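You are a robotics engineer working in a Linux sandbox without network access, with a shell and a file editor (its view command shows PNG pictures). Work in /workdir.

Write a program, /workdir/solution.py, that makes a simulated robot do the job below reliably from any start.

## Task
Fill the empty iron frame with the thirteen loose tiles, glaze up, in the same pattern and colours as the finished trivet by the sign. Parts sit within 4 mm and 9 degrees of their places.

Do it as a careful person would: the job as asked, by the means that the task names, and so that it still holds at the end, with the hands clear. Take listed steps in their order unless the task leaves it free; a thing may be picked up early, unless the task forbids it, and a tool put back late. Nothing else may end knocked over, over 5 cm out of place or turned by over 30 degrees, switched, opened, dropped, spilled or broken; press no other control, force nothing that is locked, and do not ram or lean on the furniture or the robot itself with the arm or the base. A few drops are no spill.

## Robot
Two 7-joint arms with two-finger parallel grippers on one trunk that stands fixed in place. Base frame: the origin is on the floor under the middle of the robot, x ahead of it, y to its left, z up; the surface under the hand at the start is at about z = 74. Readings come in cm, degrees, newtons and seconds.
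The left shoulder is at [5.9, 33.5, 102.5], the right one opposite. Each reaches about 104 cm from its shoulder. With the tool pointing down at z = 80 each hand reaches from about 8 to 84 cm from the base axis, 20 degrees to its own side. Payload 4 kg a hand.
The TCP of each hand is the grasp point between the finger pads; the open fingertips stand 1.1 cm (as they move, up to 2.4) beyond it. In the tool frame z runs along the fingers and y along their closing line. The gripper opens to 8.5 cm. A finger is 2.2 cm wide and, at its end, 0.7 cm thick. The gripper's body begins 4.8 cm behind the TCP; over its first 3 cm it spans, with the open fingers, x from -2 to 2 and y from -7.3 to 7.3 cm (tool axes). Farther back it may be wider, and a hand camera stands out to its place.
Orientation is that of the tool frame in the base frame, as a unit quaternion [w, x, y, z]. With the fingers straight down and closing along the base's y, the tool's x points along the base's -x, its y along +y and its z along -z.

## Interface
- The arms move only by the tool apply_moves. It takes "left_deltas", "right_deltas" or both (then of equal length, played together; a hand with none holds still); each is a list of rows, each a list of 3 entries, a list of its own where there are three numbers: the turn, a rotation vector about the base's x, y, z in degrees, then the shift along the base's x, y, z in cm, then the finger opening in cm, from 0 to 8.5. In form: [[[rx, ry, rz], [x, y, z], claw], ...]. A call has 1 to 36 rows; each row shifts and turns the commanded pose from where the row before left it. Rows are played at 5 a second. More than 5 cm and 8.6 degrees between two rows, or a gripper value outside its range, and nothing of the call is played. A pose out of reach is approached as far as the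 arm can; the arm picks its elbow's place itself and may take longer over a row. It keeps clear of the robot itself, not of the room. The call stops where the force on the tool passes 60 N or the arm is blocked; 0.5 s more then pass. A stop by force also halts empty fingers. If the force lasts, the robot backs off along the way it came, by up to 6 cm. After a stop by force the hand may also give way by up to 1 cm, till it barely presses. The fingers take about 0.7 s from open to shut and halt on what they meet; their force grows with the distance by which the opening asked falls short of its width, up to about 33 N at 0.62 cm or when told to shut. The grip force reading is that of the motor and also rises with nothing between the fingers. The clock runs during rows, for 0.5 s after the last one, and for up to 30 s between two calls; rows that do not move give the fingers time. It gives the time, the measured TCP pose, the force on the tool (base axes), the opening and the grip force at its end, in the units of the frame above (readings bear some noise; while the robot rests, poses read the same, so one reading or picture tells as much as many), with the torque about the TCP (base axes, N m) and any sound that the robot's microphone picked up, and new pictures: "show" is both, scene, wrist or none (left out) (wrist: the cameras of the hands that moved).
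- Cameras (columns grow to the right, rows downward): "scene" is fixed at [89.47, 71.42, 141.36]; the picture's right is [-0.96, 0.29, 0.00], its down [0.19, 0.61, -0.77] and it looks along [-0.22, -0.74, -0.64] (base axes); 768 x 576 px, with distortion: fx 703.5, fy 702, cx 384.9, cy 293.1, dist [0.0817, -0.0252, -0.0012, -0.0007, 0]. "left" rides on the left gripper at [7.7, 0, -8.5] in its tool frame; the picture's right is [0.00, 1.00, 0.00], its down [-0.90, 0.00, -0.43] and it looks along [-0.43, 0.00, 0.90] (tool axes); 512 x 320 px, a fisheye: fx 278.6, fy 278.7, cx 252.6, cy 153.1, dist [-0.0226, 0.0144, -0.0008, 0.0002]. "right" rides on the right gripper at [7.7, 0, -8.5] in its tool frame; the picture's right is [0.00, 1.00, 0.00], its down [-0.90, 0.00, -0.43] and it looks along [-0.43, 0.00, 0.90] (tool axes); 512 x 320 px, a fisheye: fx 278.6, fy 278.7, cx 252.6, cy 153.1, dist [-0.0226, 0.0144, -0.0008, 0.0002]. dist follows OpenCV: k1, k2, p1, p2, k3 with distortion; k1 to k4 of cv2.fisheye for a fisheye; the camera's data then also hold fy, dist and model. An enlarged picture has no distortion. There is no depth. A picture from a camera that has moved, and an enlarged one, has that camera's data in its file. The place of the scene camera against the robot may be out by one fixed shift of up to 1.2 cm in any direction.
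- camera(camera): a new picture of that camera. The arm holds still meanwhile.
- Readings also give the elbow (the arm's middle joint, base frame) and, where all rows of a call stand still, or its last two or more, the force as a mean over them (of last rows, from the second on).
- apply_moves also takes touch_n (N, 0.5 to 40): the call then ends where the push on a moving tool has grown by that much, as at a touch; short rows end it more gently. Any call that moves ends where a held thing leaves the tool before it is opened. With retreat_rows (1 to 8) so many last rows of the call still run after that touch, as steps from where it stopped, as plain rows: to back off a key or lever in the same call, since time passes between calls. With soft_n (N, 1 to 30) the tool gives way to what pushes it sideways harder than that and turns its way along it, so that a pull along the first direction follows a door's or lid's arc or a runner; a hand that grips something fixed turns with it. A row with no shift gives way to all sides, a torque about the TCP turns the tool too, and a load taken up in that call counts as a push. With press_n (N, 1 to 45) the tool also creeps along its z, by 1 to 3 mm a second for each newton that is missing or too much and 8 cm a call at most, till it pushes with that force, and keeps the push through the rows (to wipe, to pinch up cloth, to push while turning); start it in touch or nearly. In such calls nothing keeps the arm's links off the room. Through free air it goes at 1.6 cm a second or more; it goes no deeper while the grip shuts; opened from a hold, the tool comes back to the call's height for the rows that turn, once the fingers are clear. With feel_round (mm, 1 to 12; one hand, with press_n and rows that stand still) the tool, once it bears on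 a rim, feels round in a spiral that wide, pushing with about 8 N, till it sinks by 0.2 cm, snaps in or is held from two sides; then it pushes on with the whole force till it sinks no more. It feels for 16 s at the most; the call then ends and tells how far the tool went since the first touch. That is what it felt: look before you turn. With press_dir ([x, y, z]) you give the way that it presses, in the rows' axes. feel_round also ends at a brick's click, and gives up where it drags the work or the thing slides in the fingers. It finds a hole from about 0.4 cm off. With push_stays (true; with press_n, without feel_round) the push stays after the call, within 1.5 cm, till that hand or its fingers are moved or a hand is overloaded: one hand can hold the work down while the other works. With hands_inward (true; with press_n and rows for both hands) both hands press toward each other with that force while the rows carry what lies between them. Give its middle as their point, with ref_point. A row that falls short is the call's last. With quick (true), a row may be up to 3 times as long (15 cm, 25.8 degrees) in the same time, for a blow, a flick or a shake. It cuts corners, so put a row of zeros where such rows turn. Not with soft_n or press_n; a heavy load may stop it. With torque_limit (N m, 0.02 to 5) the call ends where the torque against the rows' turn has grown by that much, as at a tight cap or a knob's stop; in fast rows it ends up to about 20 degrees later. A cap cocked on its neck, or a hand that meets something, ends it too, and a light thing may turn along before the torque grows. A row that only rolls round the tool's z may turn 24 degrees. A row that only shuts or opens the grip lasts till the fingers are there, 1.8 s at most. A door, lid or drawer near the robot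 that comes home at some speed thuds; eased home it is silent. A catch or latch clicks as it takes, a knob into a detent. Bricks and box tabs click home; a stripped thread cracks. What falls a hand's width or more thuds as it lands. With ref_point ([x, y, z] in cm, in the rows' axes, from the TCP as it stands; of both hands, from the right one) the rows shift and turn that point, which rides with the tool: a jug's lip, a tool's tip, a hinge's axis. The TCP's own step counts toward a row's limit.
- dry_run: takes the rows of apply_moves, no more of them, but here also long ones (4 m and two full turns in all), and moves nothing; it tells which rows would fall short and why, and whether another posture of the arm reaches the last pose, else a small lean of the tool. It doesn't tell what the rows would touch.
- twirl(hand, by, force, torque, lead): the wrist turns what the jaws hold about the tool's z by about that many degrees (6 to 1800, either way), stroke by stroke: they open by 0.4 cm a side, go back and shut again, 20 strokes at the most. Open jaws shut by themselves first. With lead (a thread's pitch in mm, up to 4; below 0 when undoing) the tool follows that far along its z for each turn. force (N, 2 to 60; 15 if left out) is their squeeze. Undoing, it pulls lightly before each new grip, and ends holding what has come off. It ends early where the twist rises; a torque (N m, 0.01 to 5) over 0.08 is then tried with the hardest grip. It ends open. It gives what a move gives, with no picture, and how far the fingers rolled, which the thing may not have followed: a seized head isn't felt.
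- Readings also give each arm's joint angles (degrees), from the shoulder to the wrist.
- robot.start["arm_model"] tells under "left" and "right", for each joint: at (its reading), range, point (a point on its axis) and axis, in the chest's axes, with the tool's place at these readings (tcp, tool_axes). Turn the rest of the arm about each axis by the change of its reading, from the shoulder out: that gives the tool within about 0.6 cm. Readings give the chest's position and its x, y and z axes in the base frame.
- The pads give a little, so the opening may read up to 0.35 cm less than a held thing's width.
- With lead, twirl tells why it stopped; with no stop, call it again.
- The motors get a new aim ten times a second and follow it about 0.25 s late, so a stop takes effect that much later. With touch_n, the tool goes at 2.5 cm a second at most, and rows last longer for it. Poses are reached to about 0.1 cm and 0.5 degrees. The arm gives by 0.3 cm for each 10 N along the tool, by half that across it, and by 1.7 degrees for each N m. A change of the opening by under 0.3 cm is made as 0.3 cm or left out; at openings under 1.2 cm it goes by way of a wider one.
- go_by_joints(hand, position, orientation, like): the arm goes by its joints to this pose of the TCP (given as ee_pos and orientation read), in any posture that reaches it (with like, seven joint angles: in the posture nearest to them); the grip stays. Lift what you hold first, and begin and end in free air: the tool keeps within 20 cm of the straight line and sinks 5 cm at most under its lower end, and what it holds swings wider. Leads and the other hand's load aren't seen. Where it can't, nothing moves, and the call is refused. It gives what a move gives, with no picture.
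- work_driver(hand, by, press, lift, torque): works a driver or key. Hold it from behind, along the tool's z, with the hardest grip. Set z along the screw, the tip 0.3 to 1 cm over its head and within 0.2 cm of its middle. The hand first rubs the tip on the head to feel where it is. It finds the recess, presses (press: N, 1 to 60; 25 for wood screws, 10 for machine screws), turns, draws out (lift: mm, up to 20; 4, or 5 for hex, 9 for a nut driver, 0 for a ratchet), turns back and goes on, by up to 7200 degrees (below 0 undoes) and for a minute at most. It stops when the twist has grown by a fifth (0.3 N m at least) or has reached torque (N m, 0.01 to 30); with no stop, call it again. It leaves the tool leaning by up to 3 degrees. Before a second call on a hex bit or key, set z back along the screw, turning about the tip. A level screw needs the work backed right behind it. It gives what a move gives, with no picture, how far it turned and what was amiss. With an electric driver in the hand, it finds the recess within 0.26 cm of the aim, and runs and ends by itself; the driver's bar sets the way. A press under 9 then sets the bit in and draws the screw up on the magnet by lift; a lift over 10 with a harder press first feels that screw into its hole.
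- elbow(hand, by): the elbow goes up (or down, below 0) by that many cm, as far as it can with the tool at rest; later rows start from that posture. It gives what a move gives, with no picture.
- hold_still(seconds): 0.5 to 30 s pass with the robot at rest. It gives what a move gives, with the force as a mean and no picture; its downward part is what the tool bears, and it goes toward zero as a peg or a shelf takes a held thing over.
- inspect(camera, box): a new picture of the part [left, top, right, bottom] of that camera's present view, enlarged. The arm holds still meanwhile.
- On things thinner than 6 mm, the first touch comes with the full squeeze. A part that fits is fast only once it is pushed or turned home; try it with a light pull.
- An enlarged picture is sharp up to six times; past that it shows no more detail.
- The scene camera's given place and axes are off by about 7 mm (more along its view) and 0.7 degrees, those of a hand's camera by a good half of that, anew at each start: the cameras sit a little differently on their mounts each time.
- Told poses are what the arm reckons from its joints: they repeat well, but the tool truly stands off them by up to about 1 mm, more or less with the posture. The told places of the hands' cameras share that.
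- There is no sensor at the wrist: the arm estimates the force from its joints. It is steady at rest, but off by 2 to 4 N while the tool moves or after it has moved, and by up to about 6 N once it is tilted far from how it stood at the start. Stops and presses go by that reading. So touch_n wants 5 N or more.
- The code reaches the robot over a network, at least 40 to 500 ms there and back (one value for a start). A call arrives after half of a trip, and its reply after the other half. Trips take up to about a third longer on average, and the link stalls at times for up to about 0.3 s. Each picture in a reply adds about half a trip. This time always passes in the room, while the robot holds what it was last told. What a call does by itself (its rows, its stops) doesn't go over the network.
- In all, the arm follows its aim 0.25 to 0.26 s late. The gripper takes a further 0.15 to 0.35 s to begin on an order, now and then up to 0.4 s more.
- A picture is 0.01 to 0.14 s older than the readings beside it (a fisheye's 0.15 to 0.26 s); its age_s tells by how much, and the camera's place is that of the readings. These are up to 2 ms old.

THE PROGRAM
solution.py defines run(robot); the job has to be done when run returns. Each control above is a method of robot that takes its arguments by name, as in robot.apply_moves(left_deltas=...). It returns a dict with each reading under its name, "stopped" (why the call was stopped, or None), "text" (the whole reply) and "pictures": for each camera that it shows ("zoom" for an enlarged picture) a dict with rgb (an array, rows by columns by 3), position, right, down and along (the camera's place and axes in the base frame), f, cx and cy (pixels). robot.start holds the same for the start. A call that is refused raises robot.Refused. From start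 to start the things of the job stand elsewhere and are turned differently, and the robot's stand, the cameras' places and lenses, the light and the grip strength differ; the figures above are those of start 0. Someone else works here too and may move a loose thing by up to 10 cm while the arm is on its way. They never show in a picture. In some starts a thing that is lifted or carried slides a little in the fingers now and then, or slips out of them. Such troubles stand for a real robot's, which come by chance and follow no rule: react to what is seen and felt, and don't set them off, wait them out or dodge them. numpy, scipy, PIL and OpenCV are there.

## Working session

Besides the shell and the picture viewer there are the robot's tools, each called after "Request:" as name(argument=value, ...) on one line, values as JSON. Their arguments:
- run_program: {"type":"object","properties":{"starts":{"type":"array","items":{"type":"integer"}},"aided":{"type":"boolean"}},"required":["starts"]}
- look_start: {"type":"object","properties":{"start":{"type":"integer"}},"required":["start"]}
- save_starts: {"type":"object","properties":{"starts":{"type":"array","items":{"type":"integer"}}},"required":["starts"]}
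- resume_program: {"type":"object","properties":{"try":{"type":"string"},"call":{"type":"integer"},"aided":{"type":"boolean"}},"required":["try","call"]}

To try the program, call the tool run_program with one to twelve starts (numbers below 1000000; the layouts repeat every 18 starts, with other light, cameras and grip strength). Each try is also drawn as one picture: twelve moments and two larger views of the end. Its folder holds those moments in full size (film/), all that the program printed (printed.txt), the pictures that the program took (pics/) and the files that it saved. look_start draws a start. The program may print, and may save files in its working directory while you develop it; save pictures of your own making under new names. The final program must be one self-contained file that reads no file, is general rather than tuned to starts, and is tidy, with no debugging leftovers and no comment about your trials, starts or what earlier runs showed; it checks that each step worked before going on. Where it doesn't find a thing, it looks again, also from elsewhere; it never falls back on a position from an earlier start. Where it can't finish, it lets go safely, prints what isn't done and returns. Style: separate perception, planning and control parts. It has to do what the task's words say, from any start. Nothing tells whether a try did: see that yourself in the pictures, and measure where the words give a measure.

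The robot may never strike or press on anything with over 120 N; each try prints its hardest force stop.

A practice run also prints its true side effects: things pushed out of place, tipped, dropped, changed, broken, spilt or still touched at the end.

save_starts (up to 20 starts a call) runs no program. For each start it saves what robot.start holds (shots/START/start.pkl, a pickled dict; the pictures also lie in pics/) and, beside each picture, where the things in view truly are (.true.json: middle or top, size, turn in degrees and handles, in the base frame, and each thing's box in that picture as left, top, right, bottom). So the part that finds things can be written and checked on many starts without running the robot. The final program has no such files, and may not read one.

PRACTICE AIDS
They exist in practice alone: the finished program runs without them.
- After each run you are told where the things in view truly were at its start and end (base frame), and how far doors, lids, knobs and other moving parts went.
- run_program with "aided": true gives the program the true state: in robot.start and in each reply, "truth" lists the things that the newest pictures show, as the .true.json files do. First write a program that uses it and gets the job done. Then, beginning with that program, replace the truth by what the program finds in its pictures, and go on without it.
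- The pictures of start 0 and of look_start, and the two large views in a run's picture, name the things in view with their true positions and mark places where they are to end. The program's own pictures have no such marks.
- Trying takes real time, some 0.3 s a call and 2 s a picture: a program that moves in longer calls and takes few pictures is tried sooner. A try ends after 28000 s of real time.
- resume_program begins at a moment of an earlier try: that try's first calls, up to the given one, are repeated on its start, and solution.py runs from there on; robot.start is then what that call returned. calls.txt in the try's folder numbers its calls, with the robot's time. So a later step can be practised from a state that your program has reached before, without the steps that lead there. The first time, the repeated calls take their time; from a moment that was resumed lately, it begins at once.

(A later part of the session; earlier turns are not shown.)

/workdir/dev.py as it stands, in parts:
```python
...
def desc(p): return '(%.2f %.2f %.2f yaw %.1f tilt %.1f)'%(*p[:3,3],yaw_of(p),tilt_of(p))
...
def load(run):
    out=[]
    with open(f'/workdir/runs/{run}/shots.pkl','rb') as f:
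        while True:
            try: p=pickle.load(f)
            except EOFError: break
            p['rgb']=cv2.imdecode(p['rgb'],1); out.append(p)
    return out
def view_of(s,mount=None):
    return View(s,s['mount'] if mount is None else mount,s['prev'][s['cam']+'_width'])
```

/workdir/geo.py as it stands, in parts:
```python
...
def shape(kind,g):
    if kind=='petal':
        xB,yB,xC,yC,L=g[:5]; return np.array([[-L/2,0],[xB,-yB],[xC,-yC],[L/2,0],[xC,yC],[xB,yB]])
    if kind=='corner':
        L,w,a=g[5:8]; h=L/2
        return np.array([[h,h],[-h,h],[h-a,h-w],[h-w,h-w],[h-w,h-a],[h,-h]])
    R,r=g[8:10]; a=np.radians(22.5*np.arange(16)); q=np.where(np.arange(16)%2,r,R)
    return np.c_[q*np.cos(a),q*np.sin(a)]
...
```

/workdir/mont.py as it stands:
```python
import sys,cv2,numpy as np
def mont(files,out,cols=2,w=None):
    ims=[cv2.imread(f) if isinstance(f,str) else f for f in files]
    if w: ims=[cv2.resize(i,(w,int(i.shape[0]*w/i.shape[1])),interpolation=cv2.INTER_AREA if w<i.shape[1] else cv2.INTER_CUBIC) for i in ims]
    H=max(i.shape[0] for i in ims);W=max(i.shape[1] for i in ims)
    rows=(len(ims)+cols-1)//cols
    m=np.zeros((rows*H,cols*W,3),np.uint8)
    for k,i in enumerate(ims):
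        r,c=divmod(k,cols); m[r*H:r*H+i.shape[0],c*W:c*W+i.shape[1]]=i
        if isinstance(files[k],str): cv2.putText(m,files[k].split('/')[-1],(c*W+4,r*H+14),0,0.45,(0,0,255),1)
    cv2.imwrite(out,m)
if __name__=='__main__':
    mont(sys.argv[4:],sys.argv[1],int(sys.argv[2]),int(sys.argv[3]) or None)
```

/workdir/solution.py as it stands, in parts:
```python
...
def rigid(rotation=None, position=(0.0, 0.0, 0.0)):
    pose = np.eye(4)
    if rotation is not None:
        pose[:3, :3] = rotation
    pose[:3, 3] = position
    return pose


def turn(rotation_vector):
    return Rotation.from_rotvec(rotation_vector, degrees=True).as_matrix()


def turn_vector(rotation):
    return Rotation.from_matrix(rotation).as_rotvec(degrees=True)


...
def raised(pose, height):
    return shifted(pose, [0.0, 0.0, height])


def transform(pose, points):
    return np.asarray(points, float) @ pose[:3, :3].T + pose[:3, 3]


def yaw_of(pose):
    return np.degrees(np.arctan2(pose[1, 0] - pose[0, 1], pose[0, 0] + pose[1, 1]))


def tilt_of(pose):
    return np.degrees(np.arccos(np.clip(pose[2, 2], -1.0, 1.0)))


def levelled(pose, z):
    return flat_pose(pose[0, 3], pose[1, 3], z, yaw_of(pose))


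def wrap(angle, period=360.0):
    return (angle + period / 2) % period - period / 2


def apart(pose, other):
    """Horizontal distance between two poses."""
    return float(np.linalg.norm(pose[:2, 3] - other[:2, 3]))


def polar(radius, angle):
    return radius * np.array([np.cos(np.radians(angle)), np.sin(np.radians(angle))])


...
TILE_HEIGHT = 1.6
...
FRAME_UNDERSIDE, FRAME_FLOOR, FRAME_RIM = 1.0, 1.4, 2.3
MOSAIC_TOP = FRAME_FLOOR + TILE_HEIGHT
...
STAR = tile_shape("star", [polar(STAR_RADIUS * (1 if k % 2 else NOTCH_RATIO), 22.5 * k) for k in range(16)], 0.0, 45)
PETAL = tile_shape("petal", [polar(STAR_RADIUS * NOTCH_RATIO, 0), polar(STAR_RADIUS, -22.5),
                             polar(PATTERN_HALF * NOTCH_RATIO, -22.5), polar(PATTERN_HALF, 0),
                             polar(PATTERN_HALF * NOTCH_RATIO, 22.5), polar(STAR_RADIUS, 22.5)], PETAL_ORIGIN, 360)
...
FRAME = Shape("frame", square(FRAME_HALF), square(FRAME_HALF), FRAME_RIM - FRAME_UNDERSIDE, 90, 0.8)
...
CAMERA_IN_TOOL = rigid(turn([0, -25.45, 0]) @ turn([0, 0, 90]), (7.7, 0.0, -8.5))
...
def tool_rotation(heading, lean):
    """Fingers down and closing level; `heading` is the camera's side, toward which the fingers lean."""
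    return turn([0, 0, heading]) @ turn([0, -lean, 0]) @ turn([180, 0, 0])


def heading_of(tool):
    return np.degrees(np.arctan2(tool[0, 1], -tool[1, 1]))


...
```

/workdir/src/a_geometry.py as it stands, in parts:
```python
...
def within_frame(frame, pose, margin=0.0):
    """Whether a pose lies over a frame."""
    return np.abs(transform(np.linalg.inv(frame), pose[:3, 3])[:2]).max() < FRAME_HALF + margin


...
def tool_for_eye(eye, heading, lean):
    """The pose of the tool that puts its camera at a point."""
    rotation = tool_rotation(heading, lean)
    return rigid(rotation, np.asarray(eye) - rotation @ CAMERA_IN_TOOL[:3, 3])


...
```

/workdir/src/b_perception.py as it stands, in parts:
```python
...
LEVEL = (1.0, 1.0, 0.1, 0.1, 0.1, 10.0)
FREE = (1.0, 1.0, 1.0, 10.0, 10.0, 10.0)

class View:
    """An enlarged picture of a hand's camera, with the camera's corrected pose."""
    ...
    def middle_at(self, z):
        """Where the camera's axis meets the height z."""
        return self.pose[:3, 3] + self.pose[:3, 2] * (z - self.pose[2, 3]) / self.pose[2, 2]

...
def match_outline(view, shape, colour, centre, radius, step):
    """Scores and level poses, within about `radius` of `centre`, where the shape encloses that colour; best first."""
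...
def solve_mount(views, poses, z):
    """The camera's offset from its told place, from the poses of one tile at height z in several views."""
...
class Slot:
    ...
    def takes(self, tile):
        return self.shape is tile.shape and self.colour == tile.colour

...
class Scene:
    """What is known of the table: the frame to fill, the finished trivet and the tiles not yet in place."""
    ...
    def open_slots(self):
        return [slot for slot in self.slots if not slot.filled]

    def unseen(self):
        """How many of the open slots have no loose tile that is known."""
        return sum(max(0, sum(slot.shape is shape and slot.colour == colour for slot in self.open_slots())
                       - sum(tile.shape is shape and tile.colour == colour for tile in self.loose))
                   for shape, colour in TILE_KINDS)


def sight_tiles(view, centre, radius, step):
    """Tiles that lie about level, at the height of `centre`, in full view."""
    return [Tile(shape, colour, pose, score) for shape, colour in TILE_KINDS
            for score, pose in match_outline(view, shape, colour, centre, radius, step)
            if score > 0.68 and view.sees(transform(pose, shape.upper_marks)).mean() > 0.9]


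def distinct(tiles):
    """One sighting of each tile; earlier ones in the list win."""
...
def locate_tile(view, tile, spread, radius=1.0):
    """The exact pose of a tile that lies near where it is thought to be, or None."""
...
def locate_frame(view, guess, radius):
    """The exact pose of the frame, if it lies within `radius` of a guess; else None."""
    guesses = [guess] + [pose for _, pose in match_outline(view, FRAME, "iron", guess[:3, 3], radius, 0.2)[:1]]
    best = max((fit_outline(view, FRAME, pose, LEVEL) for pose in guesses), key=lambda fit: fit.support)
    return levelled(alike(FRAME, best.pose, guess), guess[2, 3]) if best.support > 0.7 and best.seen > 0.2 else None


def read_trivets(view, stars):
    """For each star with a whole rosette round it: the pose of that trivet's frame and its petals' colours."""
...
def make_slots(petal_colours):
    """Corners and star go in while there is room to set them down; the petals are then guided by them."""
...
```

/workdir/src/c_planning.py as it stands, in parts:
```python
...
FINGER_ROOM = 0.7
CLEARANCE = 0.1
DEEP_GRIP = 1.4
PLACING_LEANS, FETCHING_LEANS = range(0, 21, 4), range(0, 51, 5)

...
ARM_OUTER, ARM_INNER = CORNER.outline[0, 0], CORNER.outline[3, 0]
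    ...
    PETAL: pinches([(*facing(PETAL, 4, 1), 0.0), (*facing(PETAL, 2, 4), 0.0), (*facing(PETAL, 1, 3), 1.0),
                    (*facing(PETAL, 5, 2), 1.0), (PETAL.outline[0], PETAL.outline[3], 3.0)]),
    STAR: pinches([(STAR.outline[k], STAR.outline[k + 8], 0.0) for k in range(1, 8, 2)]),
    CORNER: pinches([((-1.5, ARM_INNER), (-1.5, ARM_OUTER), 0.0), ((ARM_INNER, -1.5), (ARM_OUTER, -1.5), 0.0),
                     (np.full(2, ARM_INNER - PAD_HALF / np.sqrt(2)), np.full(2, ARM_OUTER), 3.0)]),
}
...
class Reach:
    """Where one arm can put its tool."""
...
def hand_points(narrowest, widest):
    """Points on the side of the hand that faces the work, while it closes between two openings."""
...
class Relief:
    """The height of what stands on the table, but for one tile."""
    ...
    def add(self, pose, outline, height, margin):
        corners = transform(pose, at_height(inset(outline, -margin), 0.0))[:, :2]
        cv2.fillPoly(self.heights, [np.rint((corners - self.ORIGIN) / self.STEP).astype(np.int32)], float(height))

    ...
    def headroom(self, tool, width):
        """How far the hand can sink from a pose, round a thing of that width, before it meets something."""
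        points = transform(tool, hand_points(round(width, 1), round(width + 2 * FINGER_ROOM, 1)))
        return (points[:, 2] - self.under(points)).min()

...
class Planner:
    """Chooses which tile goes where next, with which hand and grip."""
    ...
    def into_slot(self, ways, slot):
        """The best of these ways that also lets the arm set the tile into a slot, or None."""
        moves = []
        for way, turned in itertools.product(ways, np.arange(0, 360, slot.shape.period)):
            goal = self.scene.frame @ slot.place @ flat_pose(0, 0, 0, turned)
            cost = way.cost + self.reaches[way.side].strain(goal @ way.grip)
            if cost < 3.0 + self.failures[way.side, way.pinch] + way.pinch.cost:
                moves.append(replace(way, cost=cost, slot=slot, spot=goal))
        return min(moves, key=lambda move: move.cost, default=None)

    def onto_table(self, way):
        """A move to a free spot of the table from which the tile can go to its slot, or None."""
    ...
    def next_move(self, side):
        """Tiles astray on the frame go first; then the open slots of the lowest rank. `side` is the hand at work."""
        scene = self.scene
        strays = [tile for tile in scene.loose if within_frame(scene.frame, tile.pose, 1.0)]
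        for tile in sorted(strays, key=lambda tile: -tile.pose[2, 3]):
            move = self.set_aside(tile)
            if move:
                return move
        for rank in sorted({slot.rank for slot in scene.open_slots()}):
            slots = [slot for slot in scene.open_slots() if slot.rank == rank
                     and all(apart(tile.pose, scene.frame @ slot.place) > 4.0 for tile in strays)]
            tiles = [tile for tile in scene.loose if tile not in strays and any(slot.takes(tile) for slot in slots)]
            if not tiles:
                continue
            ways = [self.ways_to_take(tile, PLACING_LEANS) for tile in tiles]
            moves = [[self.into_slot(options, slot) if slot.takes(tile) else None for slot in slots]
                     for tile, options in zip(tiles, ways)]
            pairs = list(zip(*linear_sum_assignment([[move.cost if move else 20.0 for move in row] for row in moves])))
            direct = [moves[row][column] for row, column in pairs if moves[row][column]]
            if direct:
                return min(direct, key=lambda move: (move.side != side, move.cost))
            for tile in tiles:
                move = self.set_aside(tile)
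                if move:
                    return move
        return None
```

```bash
cd /workdir && python3 - <<'E'
s=open('src/c_planning.py').read()
s=s.replace('''            if cost < 3.0 + self.failures[way.side, way.pinch] + way.pinch.cost:''','''            if cost < DETOUR_COST:''')
s=s.replace('''PLACING_LEANS, FETCHING''','''DETOUR_COST = 5.0
PLACING_LEANS, FETCHING''')
s=s.replace("PETAL.outline[3], 3.0)","PETAL.outline[3], DETOUR_COST)").replace("np.full(2, ARM_OUTER), 3.0)","np.full(2, ARM_OUTER), DETOUR_COST)")
s=s.replace("move.cost if move else 20.0 for","move.cost if move else 2 * DETOUR_COST for")
open('src/c_planning.py','w').write(s)
E
cat > src/d_control.py <<'E'
# ======================================================================================
# Control
# ======================================================================================

MAX_ROWS = 36
ROW_TURN = 8.0
SQUEEZE = 0.7


class Setback(Exception):
    """A step did not work; the job goes on from a fresh look at the table."""


class Arm:
    """One arm with its gripper and camera."""

    def __init__(self, robot, side):
        self.robot, self.side = robot, side
        self.sign = 1.0 if side == "left" else -1.0
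        self.lens = robot.start["pictures"][side]
        self.reach = Reach(side, np.add(robot.start["chest position"], robot.start["arm_model"][side]["point"][1]))
        self.lift, self.mount, self.calibrated = 0.0, np.eye(4), False
        self.read(robot.start)
        self.claw = min(self.opening, 8.5)

    def read(self, reply):
        w, x, y, z = reply[f"{self.side}_orientation"]
        self.tool = raised(rigid(Rotation.from_quat([x, y, z, w]).as_matrix(), reply[f"{self.side}_ee_pos"]), self.lift)
        self.opening = reply[f"{self.side}_width"]

    def fingertip_height(self, tool=None):
        """The height of the hand's lowest point."""
        return transform(self.tool if tool is None else tool, hand_points(*[round(self.opening, 1)] * 2))[:, 2].min()

    def with_fingertips_at(self, tool, z):
        return raised(tool, z - self.fingertip_height(tool))

    def holds(self):
        return self.opening > self.claw + 0.3

    def unwound_heading(self, tool):
        """The heading, counted so that the wrist never turns through its stop."""
        return wrap(heading_of(tool) + 25 * self.sign) - 25 * self.sign

    def rows_between(self, start, goal, stride):
        first, last = self.unwound_heading(start), self.unwound_heading(goal)
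        bearing = turn([0, 0, -first]) @ start[:3, :3]
        swing = turn_vector(turn([0, 0, -last]) @ goal[:3, :3] @ bearing.T)
        shift = goal[:3, 3] - start[:3, 3]
        count = int(max(1, np.ceil(np.linalg.norm(shift) / stride),
                        np.ceil(np.linalg.norm(np.abs(swing) + [0, 0, abs(last - first)]) / ROW_TURN)))
        rotations = [turn([0, 0, first + part * (last - first)]) @ turn(part * swing) @ bearing
                     for part in np.linspace(0, 1, count + 1)]
        return [[turn_vector(after @ before.T).tolist(), (shift / count).tolist(), self.claw]
                for before, after in zip(rotations, rotations[1:])]

    def still_rows(self, count):
        return [[[0.0, 0.0, 0.0], [0.0, 0.0, 0.0], self.claw]] * count

    def play(self, rows, **options):
        """Play rows; tells why the robot stopped, or None."""
        for first in range(0, len(rows), MAX_ROWS):
            reply = self.robot.apply_moves(**{f"{self.side}_deltas": rows[first:first + MAX_ROWS]}, **options)
            self.read(reply)
            if reply["stopped"]:
                return reply["stopped"]
        return None

    def travel(self, *waypoints, stride=4.0, claw=None):
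        """Go through free air along straight lines, and come to rest."""
        self.claw = self.claw if claw is None else float(np.clip(claw, 0.0, 8.5))
        rows = [row for start, goal in zip((self.tool,) + waypoints, waypoints)
                for row in self.rows_between(start, goal, stride)]
        stopped = self.play(rows + self.still_rows(2))
        if stopped:
            raise Setback(f"the {self.side} arm was stopped: {stopped}")
        if np.linalg.norm(self.tool[:3, 3] - waypoints[-1][:3, 3]) > 1.5:
            raise Setback(f"the {self.side} arm fell short of its goal")

    def feel_to(self, goal, stride=0.4, force=7.0):
        """Go slowly to a pose; tells whether it got there without being stopped."""
        return self.play(self.rows_between(self.tool, goal, stride) + self.still_rows(1), touch_n=force) is None

    def set_claw(self, opening):
        self.claw = float(np.clip(opening, 0.0, 8.5))
        self.play(self.still_rows(2))

    def look(self, point, radius):
        """An enlarged picture of what lies within `radius` of a point."""
        local = transform(np.linalg.inv(self.tool @ CAMERA_IN_TOOL @ self.mount), point)
        ends = (local[:2] + radius * np.array([[-1, 0], [1, 0], [0, -1], [0, 1]])) / max(local[2], 3.0)
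        lengths = np.maximum(np.linalg.norm(ends, axis=1, keepdims=True), 1e-6)
        pixels = self.lens["f"] * ends * np.arctan(lengths) / lengths + [self.lens["cx"], self.lens["cy"]]
        size = np.array(self.lens["rgb"].shape[1::-1])
        low = np.clip(pixels.min(axis=0), 0, size - 16)
        high = np.clip(pixels.max(axis=0), low + 16, size)
        reply = self.robot.inspect(camera=self.side, box=[int(edge) for edge in (*low, *high)])
        return View(reply["pictures"]["zoom"], self.lift, self.mount, self.opening)


E
cat > src/e_job.py <<'E'
# ======================================================================================
# The job
# ======================================================================================

MAX_ROUNDS = 30
TRAVEL_HEIGHT = TABLE + 6.0
CARRY_HEIGHT = TABLE + MOSAIC_TOP + TILE_HEIGHT + 0.8

# Hand, place of its camera and heading. The first four cover the table; the others see it from elsewhere.
VIEWPOINTS = (("left", (76, 20, 111), 0), ("left", (52, 20, 111), 0), ("right", (52, -17, 111), 0),
              ("right", (76, -17, 111), 0), ("right", (64, -34, 108), -20), ("right", (38, -12, 108), 0),
              ("right", (66, -4, 112), 20), ("left", (38, 16, 108), 0), ("left", (64, 36, 108), 20),
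              ("left", (80, 8, 106), -20))
# Where the camera stands over the frame's middle.
FRAME_VIEWS = ((-4.0, 0.0, 22.0), (-7.0, 6.0, 21.0), (3.0, -6.0, 21.0))
# Turn from the outward heading, lean, and place of the TCP from a tile, along the heading, across it and up.
CALIBRATION_VIEWS = ((0, 0, (0, -3, 4.5)), (90, 0, (0, 0, 6)), (0, 25, (-2, 5, 11)), (-90, 0, (0, 0, 6)))


class Job:
    def __init__(self, robot):
        self.arms = {side: Arm(robot, side) for side in ("left", "right")}
        self.arm = self.arms["left"]
        self.scene = Scene()
        self.planner = Planner(self.scene, {side: arm.reach for side, arm in self.arms.items()})
        self.move = None

    # ---------------------------------------------------------------------------- hands

    def park(self, arm):
        home = rigid(tool_rotation(0, 0), (42.0, 40.0 * arm.sign, 98.0))
        if apart(arm.tool, home) > 2.0:
            arm.travel(home)

    def use(self, side):
        """Work with one arm, with the other out of its way."""
        if side != self.arm.side:
            self.park(self.arm)
            self.arm = self.arms[side]
        return self.arm

    def rise(self):
        if self.arm.fingertip_height() < TRAVEL_HEIGHT - 0.5:
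            self.arm.travel(self.arm.with_fingertips_at(self.arm.tool, TRAVEL_HEIGHT), stride=1.5)

    # ---------------------------------------------------------------------------- looking

    def look_at_table(self, side, eye, heading):
        arm = self.use(side)
        arm.travel(tool_for_eye(eye, heading, 25), claw=8.5)
        view = arm.look(np.append(eye[:2] + polar(8.0, heading), TABLE), 30.0)
        return view, sight_tiles(view, view.middle_at(TABLE + TILE_HEIGHT), 30.0, 0.2)

    def calibrate(self, side):
        """Learn the table's height by touching a petal, and the camera's place by seeing it from four sides."""
        for viewpoint in sorted((point for point in VIEWPOINTS if point[0] == side), key=lambda point: abs(point[1][0] - 55)):
            view, tiles = self.look_at_table(*viewpoint)
            arm, stars = self.arm, [tile.pose for tile in tiles if tile.shape is STAR]
            petals = [tile for tile in tiles if tile.shape is PETAL and all(apart(tile.pose, star) > 6.0 for star in stars)
                      and np.linalg.norm(tile.pose[:2, 3] - arm.reach.shoulder[:2]) < 68]
            for tile in sorted(petals, key=lambda tile: np.linalg.norm(tile.pose[:2, 3] - (60.0, 12.0 * arm.sign)))[:2]:
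                if self.calibrate_on(arm, tile):
                    return
        raise Setback(f"the {side} hand found no tile to set its camera by")

    def calibrate_on(self, arm, tile):
        outward = arm.reach.outward(tile.pose[:3, 3])
        arm.travel(rigid(tool_rotation(outward, 0), tile.pose[:3, 3] + [0, 0, 7]), claw=6.0)
        tile.pose = locate_tile(arm.look(tile.pose[:3, 3], 6.0), tile, LEVEL, 2.5)
        if tile.pose is None:
            return False
        arm.travel(rigid(tool_rotation(outward, 0), tile.pose[:3, 3] + [0, 0, 5]), claw=0.0)
        touched = not arm.feel_to(raised(arm.tool, -3.6), stride=0.25)
        lift = TABLE + TILE_HEIGHT - arm.fingertip_height()
        arm.travel(raised(arm.tool, 4.0))
        if not touched:
            return False
        arm.lift, arm.tool = arm.lift + lift, raised(arm.tool, lift)
        views, poses = [], []
        for twist, lean, offset in CALIBRATION_VIEWS:
            heading = outward + twist * arm.sign
            arm.travel(rigid(tool_rotation(heading, lean), tile.pose[:3, 3] + turn([0, 0, heading]) @ offset), claw=8.5)
            views.append(arm.look(tile.pose[:3, 3], 4.8))
            poses.append(locate_tile(views[-1], tile, FREE, 2.0))
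            if poses[-1] is None:
                return False
        arm.mount, worst = solve_mount(views, poses, TABLE + TILE_HEIGHT)
        arm.calibrated = worst < 4.0
        self.rise()
        return arm.calibrated

    def read_frame(self, guess, offset):
        """Look at the frame from above; notes its pose and filled slots, and gives the tiles astray on it, or None."""
        scene, arm = self.scene, self.arm
        for _ in range(2):
            eye = guess[:3, 3] + offset
            arm.travel(tool_for_eye(eye, arm.reach.outward(eye), 25), claw=8.5)
            view = arm.look(guess[:3, 3], 14.0)
            frame = locate_frame(view, guess, 11.0)
            if frame is None or apart(frame, scene.trivet) < 10.0:
                return None
            moved, guess = apart(frame, guess), frame
            if moved < 3.0:
                break
        scene.frame, strays = frame, []
        for tile in sight_tiles(view, transform(frame, [0.0, 0.0, MOSAIC_TOP - FRAME_RIM + 0.3]), 9.0, 0.15):
            tile.pose = locate_tile(view, tile, FREE, 0.5)
            if tile.pose is not None and within_frame(frame, tile.pose, 1.0):
                slots = [slot for slot in scene.slots if slot.takes(tile) and slot.holds(frame, tile.pose)]
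                for slot in slots:
                    slot.filled = True
                strays += [] if slots else [tile]
        return strays

    def survey(self):
        """Look round until the trivet, the frame and every tile are accounted for, or no new view is left."""
        scene, sightings, frames, strays = self.scene, [], [], None
        for slot in scene.slots:
            slot.filled = False
        frame_views = iter(FRAME_VIEWS)
        scene.loose = []
        if scene.frame is not None:
            strays = self.read_frame(scene.frame, next(frame_views))
        viewpoints = sorted(VIEWPOINTS[:4], key=lambda point: point[0] != self.arm.side) + list(VIEWPOINTS[4:])
        for count, viewpoint in enumerate(viewpoints):
            if strays is not None:
                if count in (4, 7):
                    strays += self.read_frame(scene.frame, next(frame_views, FRAME_VIEWS[0])) or []
                scene.loose = distinct(strays + [
                    tile for tile in sorted(sightings, key=lambda tile: -tile.score)
                    if not within_frame(scene.frame, tile.pose) and not within_frame(scene.trivet, tile.pose, 1.5)])
                if not scene.unseen():
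                    return
            view, tiles = self.look_at_table(*viewpoint)
            sightings += tiles
            for trivet, colours in read_trivets(view, [tile.pose for tile in tiles if tile.shape is STAR]):
                if scene.frame is None or apart(trivet, scene.frame) > 11.0:
                    scene.trivet, scene.slots = trivet, scene.slots or make_slots(colours)
            if strays is None:
                frames += match_outline(view, FRAME, "iron", view.middle_at(TABLE + FRAME_RIM), 28.0, 0.3)
            while strays is None and scene.trivet is not None and frames:
                frames.sort(key=lambda hit: hit[0])
                score, guess = frames.pop()
                if score > 0.5 and apart(guess, scene.trivet) > 10.0:
                    strays = self.read_frame(guess, FRAME_VIEWS[0])
        if strays is None:
            raise Setback("the frame or the finished trivet is not in view")

    # ---------------------------------------------------------------------------- moving a tile

    def pick(self, move):
        arm, tile = self.use(move.side), move.tile
        above = arm.with_fingertips_at(tile.pose @ move.grip, max(TRAVEL_HEIGHT, tile.pose[2, 3] + 3.5))
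        arm.travel(above, claw=move.pinch.width + 2 * FINGER_ROOM)
        pose = locate_tile(arm.look(tile.pose[:3, 3], tile.shape.radius + 1.5), tile, FREE)
        if pose is None:
            raise Setback(f"the {tile} is not where it was")
        tile.pose = pose if tilt_of(pose) > 3.0 else levelled(pose, pose[2, 3])
        tool = tile.pose @ move.grip
        if not (arm.feel_to(raised(tool, 1.5), stride=0.5) and arm.feel_to(tool, stride=0.3)):
            raise Setback(f"the fingers met something on their way to the {tile}")
        arm.set_claw(move.pinch.width - SQUEEZE)
        if abs(arm.opening - move.pinch.width) > 0.3:
            raise Setback(f"the fingers did not close on the {tile} as they should")

    def carry(self, move, goal):
        """Lift the tile just over the mosaic's height and bring it over a goal."""
        arm, tile = self.arm, move.tile
        height = max(CARRY_HEIGHT, tile.pose[2, 3] + TILE_HEIGHT + 0.8)
        arm.travel(raised(arm.tool, height - tile.pose[2, 3]), stride=1.0)
        arm.travel(levelled(goal, height) @ move.grip, stride=3.0)
        if not arm.holds():
            raise Setback(f"the {tile} slipped out of the fingers")

    def see_grip(self, move):
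        """Where the tile really sits in the fingers."""
        arm = self.arm
        held = replace(move.tile, pose=arm.tool @ np.linalg.inv(move.grip))
        pose = locate_tile(arm.look(held.pose[:3, 3], held.shape.radius + 1.0), held, FREE, 0.7)
        if pose is None or tilt_of(pose) > 8.0:
            raise Setback(f"the {held} does not sit well in the fingers")
        move.grip = np.linalg.inv(pose) @ arm.tool

    def let_down(self, move, goal):
        """Lower the tile to a goal, as far as there is room for the fingers, and let go."""
        arm = self.arm
        tool = goal @ move.grip
        tool = raised(tool, max(0.0, CLEARANCE - Relief(self.scene, move.tile).headroom(tool, move.pinch.width)))
        for height in (1.85, 1.3):
            if move.slot and not arm.feel_to(raised(goal @ move.grip, height), stride=0.25):
                raise Setback(f"the {move.tile} met something over its place")
        arm.feel_to(tool, stride=0.25)
        if arm.tool[2, 3] - tool[2, 3] > 0.3:
            raise Setback(f"the {move.tile} did not go down into its place")
        arm.set_claw(move.pinch.width + FINGER_ROOM)
        self.rise()

    def place(self, move):
        scene, arm, tile = self.scene, self.arm, move.tile
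        in_frame = np.linalg.inv(scene.frame) @ move.spot
        self.carry(move, move.spot)
        view = arm.look(arm.tool[:3, 3] - [0, 0, 4], 16.0)
        frame = fit_outline(view, FRAME, scene.frame, NEARBY)
        if frame.support < 0.6:
            raise Setback("the frame is not where it was")
        scene.frame = levelled(frame.pose, scene.frame[2, 3])
        self.see_grip(move)
        self.let_down(move, scene.frame @ in_frame)
        tile.pose = scene.frame @ in_frame
        pose = locate_tile(arm.look(tile.pose[:3, 3], tile.shape.radius + 1.5), tile, FREE, 0.6)
        if pose is None or not move.slot.holds(scene.frame, pose):
            raise Setback(f"the {tile} does not lie well in its place")
        move.slot.filled = True
        scene.loose.remove(tile)

    def set_aside(self, move):
        self.carry(move, move.spot)
        self.see_grip(move)
        self.let_down(move, move.spot)
        move.tile.pose = move.spot

    def recover(self):
        """Get the hand empty and up: what it still holds goes onto a free spot of the table."""
        arm, move = self.arm, self.move
        if move is not None:
            self.planner.failures[move.side, move.pinch] += 1
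            aside = self.planner.onto_table(move) if arm.holds() else None
            if aside is not None:
                tool = aside.spot @ move.grip
                height = CARRY_HEIGHT + 0.5 - aside.spot[2, 3]
                arm.travel(raised(arm.tool, max(tool[2, 3] + height - arm.tool[2, 3], 0.0)), stride=1.0)
                arm.travel(raised(tool, height), stride=3.0)
                arm.feel_to(tool)
            if arm.opening < move.pinch.width + 0.5:
                arm.set_claw(move.pinch.width + FINGER_ROOM)
        self.rise()
        self.move = None

    # ---------------------------------------------------------------------------- the whole

    def work_round(self):
        """Survey the table, then move tiles while that holds good; tells whether there was anything to do."""
        for side in ("right", "left"):
            if not self.arms[side].calibrated:
                self.calibrate(side)
        self.survey()
        moves = 0
        while (move := self.planner.next_move(self.arm.side)) is not None:
            self.move, moves = move, moves + 1
            astray = within_frame(self.scene.frame, move.tile.pose, 1.0)
            self.pick(move)
            if move.slot:
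                self.place(move)
            else:
                self.set_aside(move)
            self.move = None
            if astray or moves > 25:
                break
        return moves > 0

    def work(self):
        setback = None
        for _ in range(MAX_ROUNDS):
            try:
                if setback:
                    self.recover()
                setback = None
                if not self.work_round():
                    break
            except Setback as error:
                setback = error
                print(f"Setback: {error}.")
        self.park(self.arm)
        missing = [f"{slot.colour} {slot.shape.name}" for slot in self.scene.open_slots()]
        print("Done." if self.scene.slots and not missing else f"Not done. Not in place: {', '.join(missing) or 'all tiles'}.")


def run(robot):
    Job(robot).work()
E
sed -i 's/^FREE = (1.0, 1.0, 1.0, 10.0, 10.0, 10.0)/NEARBY = (0.1, 0.1, 0.03, 0.05, 0.05, 0.5)\nFREE = (1.0, 1.0, 1.0, 10.0, 10.0, 10.0)/' src/b_perception.py
cat > rec.py <<'E'


import pickle as _pickle, sys as _sys, time as _time
_log_file=open('log.txt','w')
def _log(*a):
    _log_file.write(' '.join(str(x) for x in a)+'\n'); _log_file.flush()
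def _desc(p): return 'None' if p is None else '(%.2f %.2f %.2f yaw %.1f tilt %.1f)'%(*p[:3,3],yaw_of(p),tilt_of(p))
class _Recorder:
    def __init__(self, robot):
        self._r=robot; self.start=robot.start; self.Refused=robot.Refused; self.shots=0; self.last=robot.start; self.n=0
    def __getattr__(self, name):
        def call(**kw):
            rep=getattr(self._r,name)(**kw); self.n+=1
            f=_sys._getframe(1); chain=[]; goal=None
            while f and len(chain)<6:
                chain.append(f.f_code.co_name)
                if f.f_code.co_name=='feel_to': goal=f.f_locals['goal']
                if f.f_code.co_name=='travel': goal=f.f_locals['waypoints'][-1]
                f=f.f_back
            arm=_sys._getframe(1).f_locals.get('self')
            if name=='inspect':
                p=dict(rep['pictures']['zoom']); p.update(cam=kw['camera'],box=kw['box'],call=self.n,chain=chain,truth=rep.get('truth'),prev={k:v for k,v in self.last.items() if k not in('pictures','truth','text','arm_model')})
                p['mount']=arm.mount; p['lift']=arm.lift; p['tool']=arm.tool
                p['rgb']=cv2.imencode('.png',p['rgb'])[1]
                with open('shots.pkl','ab') as out: _pickle.dump(p,out)
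                _log(f'  [{self.n}] picture {self.shots} {chain[1]} f={p["f"]:.0f}'); self.shots+=1
            else:
                self.last=rep
                side=arm.side; err=''
                if goal is not None:
                    w,x,y,z=rep[side+'_orientation']; R=Rotation.from_quat([x,y,z,w]).as_matrix()
                    err='err %s %s'%(np.round(np.array(rep[side+'_ee_pos'])+[0,0,arm.lift]-goal[:3,3],2).tolist(),np.round(turn_vector(R@goal[:3,:3].T),1).tolist())
                notes=[l for l in rep['text'].split('\n') if not l.startswith(('left_','right_','chest','clock')) and 'joints allow' not in l and l.strip()]
                _log(f'  [{self.n}] t={rep.get("clock")} {"<".join(chain[1:3])} {side[0]} {np.round(rep.get(side+"_ee_pos"),1).tolist()} {err} w={rep.get(side+"_width")} F={rep.get(side+"_wrist_force")}', ' | '.join(n[:110] for n in notes))
            return rep
        return call
def _wrap(name,show):
    f=globals()[name]
    def g(*a,**k):
        r=f(*a,**k); _log('    '+name,show(r,a)); return r
    globals()[name]=g
_fit=fit_outline; _fits=[]
def fit_outline(*a,**k):
    r=_fit(*a,**k); _fits.append('%.2f/%.2f'%(r.support,r.seen))
    if _sys._getframe(1).f_code.co_name=='place': _log('    frame fit',_desc(r.pose),'from',_desc(a[2]),_take())
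    return r
def _take():
    s=' '.join(_fits); _fits.clear(); return s
_wrap('locate_tile',lambda r,a:f'{a[1]} {_desc(r)} from {_desc(a[1].pose)} {_take()}')
_wrap('locate_frame',lambda r,a:f'{_desc(r)} from {_desc(a[1])} {_take()}')
_wrap('solve_mount',lambda r,a:f'{np.round(r[0][:3,3],2)} {np.round(turn_vector(r[0][:3,:3]),2)} worst {r[1]:.1f}')
_next=Planner.next_move
def _next_move(self,side):
    m=_next(self,side)
    if m: _log('MOVE',m.tile,_desc(m.tile.pose),m.side,'lean %.0f'%np.degrees(np.arccos(min(1,-m.grip[2,2]))),'pinch %.0f w %.2f'%(m.pinch.heading,m.pinch.width),'cost %.1f'%m.cost,'SLOT' if m.slot else 'ASIDE',_desc(m.spot))
    else: _log('NO MOVE; open',len(self.scene.open_slots()),'loose',[str(t)+_desc(t.pose) for t in self.scene.loose])
    return m
Planner.next_move=_next_move
_survey=Job.survey
def _survey2(self):
    _log('SURVEY'); _survey(self); s=self.scene
    _log('SURVEYED frame',_desc(s.frame),'trivet',_desc(s.trivet),'open',len(s.open_slots()),'loose',len(s.loose),'unseen',s.unseen())
Job.survey=_survey2
_print=print
def print(*a):
    _log('PRINT',*a); _print(*a)
_run=run
def run(robot):
    _run(_Recorder(robot))
E
python3 - <<'E'
s=open('/workdir/dev.py').read()
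s=s.replace("return View(s,s['mount'] if mount is None else mount,","return View(s,s.get('lift',0.0),s['mount'] if mount is None else mount,")
open('/workdir/dev.py','w').write(s)
E
cat > build.sh <<'E'
#!/bin/bash
cd /workdir
if [ "$1" = final ]; then cat src/[a-e]_*.py > solution.py; else cat src/[a-e]_*.py rec.py > solution.py; fi
python3 -m py_compile solution.py && python3 -m pyflakes solution.py 2>/dev/null | head
E
chmod +x build.sh; ./build.sh; python3 --version
cat > t2.py <<'E'
from dev import *
for st in (1,2,4,6,8,11,12,16):
    S=load(f'006_start{st}')
    for k in (2,3):
        v=view_of(S[k]); tiles=sight_tiles(v,v.middle_at(75.6),30,0.2)
        print(st,k,len(tiles),[(desc(p),''.join(c[0] for c in cs)) for p,cs in read_trivets(v,[t.pose for t in tiles if t.shape is STAR])])
E
python3 t2.py
```

```text
Python 3.13.15
1 2 8 []
1 3 18 [('(94.36 11.26 76.30 yaw 73.1 tilt 0.0)', 'gbgbgbgb')]
2 2 17 [('(92.37 -3.29 76.30 yaw 73.1 tilt 0.0)', 'gbgbgbgb')]
2 3 13 [('(92.89 -2.63 76.30 yaw 78.8 tilt 0.0)', 'gbgbgbgb')]
4 2 17 [('(84.99 3.04 76.30 yaw 0.0 tilt 0.0)', 'gbgbgbgb')]
4 3 17 [('(84.87 3.76 76.30 yaw 0.0 tilt 0.0)', 'gbgbgbgb')]
6 2 17 [('(92.67 -1.07 76.30 yaw 16.9 tilt 0.0)', 'gbgbgbgb')]
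6 3 15 [('(92.82 -1.57 76.30 yaw 16.9 tilt 0.0)', 'gbgbgbgb')]
8 2 10 []
8 3 18 [('(93.48 10.84 76.30 yaw 16.9 tilt 0.0)', 'gbgbgbgb')]
11 2 5 []
11 3 16 [('(94.48 13.05 76.30 yaw 56.2 tilt 0.0)', 'gbgbgbgb')]
12 2 17 [('(96.28 -3.51 76.30 yaw 0.0 tilt 0.0)', 'gbgbgbgb')]
12 3 13 []
16 2 17 [('(92.99 -4.91 76.30 yaw 11.2 tilt 0.0)', 'gbgbgbgb')]
16 3 13 []
```

Request:
run_program(starts=[0,1], aided=true)

```text
start 0: the program ran to its end; ended at 1782 s after 854 calls; force stops 0; side effects: trivet corner0 is still touched; picture: runs/007_start0/film.png
truly, at the start (base frame, cm): empty iron frame middle [68.0, 5.0, 75.1], turned -90.0 degrees; star tile middle [79.1, -8.4, 74.8], turned 47.0 degrees; green petal tile middle [58.4, 21.1, 74.8], turned 13.0 degrees; green petal tile middle [70.1, -18.9, 74.8], turned 39.0 degrees; green petal tile middle [81.1, 24.0, 74.8], turned -173.0 degrees; green petal tile middle [50.4, -6.9, 74.8], turned 116.0 degrees; blue petal tile middle [67.4, -10.0, 74.8], turned 97.0 degrees; blue petal tile middle [69.4, 31.8, 74.8], turned -33.0 degrees; blue petal tile middle [59.1, -18.1, 74.8], turned 103.0 degrees; blue petal tile middle [66.9, 19.5, 74.8], turned 57.0 degrees; corner tile middle [58.9, 34.1, 74.8], turned 71.0 degrees; corner tile middle [65.3, -30.9, 74.8], turned -148.0 degrees; corner tile middle [84.7, 14.8, 74.8], turned 20.0 degrees; corner tile middle [79.9, -26.5, 74.8], turned 101.0 degrees
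truly, at the end (base frame, cm): empty iron frame middle [67.9, 4.9, 75.1], turned -90.0 degrees; star tile middle [79.1, -8.4, 74.8], turned 47.0 degrees; green petal tile middle [58.4, 21.1, 74.8], turned 13.0 degrees; green petal tile middle [70.1, -18.9, 74.8], turned 39.0 degrees; green petal tile middle [81.1, 24.0, 74.8], turned -173.0 degrees; green petal tile middle [50.4, -6.9, 74.8], turned 116.0 degrees; blue petal tile middle [67.4, -10.0, 74.8], turned 97.0 degrees; blue petal tile middle [69.4, 31.8, 74.8], turned -33.0 degrees; blue petal tile middle [59.1, -18.1, 74.8], turned 103.0 degrees; blue petal tile middle [66.9, 19.5, 74.8], turned 57.0 degrees; corner tile middle [41.8, 37.6, 95.2], turned 90.0 degrees; corner tile middle [71.2, 1.5, 76.2], turned -89.0 degrees; corner tile middle [50.9, -26.6, 74.8], turned -173.0 degrees; corner tile middle [63.0, -29.4, 74.8], turned 6.0 degrees
Setback: the white corner is not where it was.
Setback: the white corner does not sit well in the fingers.
Setback: the white corner does not sit well in the fingers.
Setback: the white corner does not sit well in the fingers.
Setback: the white corner does not sit well in the fingers.
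Setback: the white corner does not sit well in the fingers.
Setback: the white corner does not sit well in the fingers.
Setback: the white corner does not sit well in the fingers.
Setback: the white corner does not sit well in the fingers.
Setback: the white corner does not lie well in its place.
Setback: the white corner does not lie well in its place.
Setback: the frame is not where it was.
Setback: the white corner does not lie well in its place.
Setback: the white corner does not sit well in the fingers.
Setback: the white corner does not lie well in its place.
Setback: the fingers did not close on the white corner as they should.
Setback: the white corner did not go down into its place.
Setback: the white corner does not sit well in the fingers.
Setback: the white corner does not lie well in its place.
Setback: the fingers did not close on the white corner as they should.
Setback: the white corner does not sit well in the fingers.
Not done. Not in place: white corner, white corner, white corner, white corner, yellow star, green petal, blue petal, green petal, blue petal, green petal, blue petal, green petal, blue petal.

start 1: the program ran to its end; ended at 1547 s after 761 calls; force stops 0; side effects: trivet corner1 is still touched; picture: runs/007_start1/film.png
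truly, at the start (base frame, cm): empty iron frame middle [64.3, 5.0, 75.1], turned -77.0 degrees; star tile middle [87.0, -3.1, 74.8], turned 78.0 degrees; green petal tile middle [59.6, 22.0, 74.8], turned 24.0 degrees; green petal tile middle [69.6, -21.9, 74.8], turned -9.0 degrees; green petal tile middle [76.0, 30.3, 74.8], turned -148.0 degrees; green petal tile middle [61.9, -11.5, 74.8], turned 86.0 degrees; blue petal tile middle [68.6, -10.6, 74.8], turned 52.0 degrees; blue petal tile middle [67.0, 32.6, 74.8], turned -61.0 degrees; blue petal tile middle [53.2, -15.4, 74.8], turned 95.0 degrees; blue petal tile middle [69.1, 21.9, 74.8], turned 76.0 degrees; corner tile middle [57.1, 34.7, 74.8], turned 117.0 degrees; corner tile middle [56.5, -28.5, 74.8], turned 175.0 degrees; corner tile middle [79.2, 11.6, 74.8], turned 2.0 degrees; corner tile middle [83.6, -19.5, 74.8], turned 103.0 degrees
truly, at the end (base frame, cm): empty iron frame middle [63.1, 3.9, 75.1], turned -77.0 degrees; star tile middle [87.0, -3.1, 74.8], turned 78.0 degrees; green petal tile middle [59.6, 22.0, 74.8], turned 24.0 degrees; green petal tile middle [69.6, -21.9, 74.8], turned -9.0 degrees; green petal tile middle [76.0, 30.3, 74.8], turned -148.0 degrees; green petal tile middle [62.8, -17.6, 74.8], turned 87.0 degrees; blue petal tile middle [68.6, -10.6, 74.8], turned 52.0 degrees; blue petal tile middle [67.0, 32.6, 74.8], turned -61.0 degrees; blue petal tile middle [53.2, -15.4, 74.8], turned 95.0 degrees; blue petal tile middle [69.1, 21.9, 74.8], turned 76.0 degrees; corner tile middle [57.6, 36.5, 74.8], turned 153.0 degrees; corner tile middle [41.7, -42.8, 95.8], turned 90.0 degrees; corner tile middle [78.8, 12.0, 74.8], turned 0.0 degrees; corner tile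 middle [48.3, 17.1, 74.8], turned -19.0 degrees
Setback: the white corner does not sit well in the fingers.
Setback: the white corner does not sit well in the fingers.
Setback: the white corner does not lie well in its place.
Setback: the fingers did not close on the white corner as they should.
Setback: the white corner does not sit well in the fingers.
Setback: the white corner does not sit well in the fingers.
Setback: the white corner does not lie well in its place.
Setback: the fingers did not close on the white corner as they should.
Setback: the white corner does not sit well in the fingers.
Setback: the frame is not where it was.
Setback: the white corner does not sit well in the fingers.
Setback: the white corner does not sit well in the fingers.
Setback: the right arm was stopped: stopped in row 7 (right hand): the held thing left the tool; the commanded pose is now the measured one.
Setback: the white corner is not where it was.
Setback: the white corner is not where it was.
Setback: the white corner is not where it was.
Setback: the white corner is not where it was.
Setback: the white corner does not sit well in the fingers.
Setback: the white corner does not sit well in the fingers.
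Setback: the white corner does not sit well in the fingers.
Setback: the left arm was stopped: stopped in row 5 (left hand): the held thing left the tool; the commanded pose is now the measured one.
Setback: the white corner does not lie well in its place.
Setback: the fingers did not close on the white corner as they should.
Setback: the white corner does not lie well in its place.
Setback: the white corner does not sit well in the fingers.
Setback: the white corner does not lie well in its place.
Setback: the fingers did not close on the white corner as they should.
Not done. Not in place: white corner, white corner, white corner, white corner, yellow star, green petal, blue petal, green petal, blue petal, green petal, blue petal, green petal, blue petal.
```

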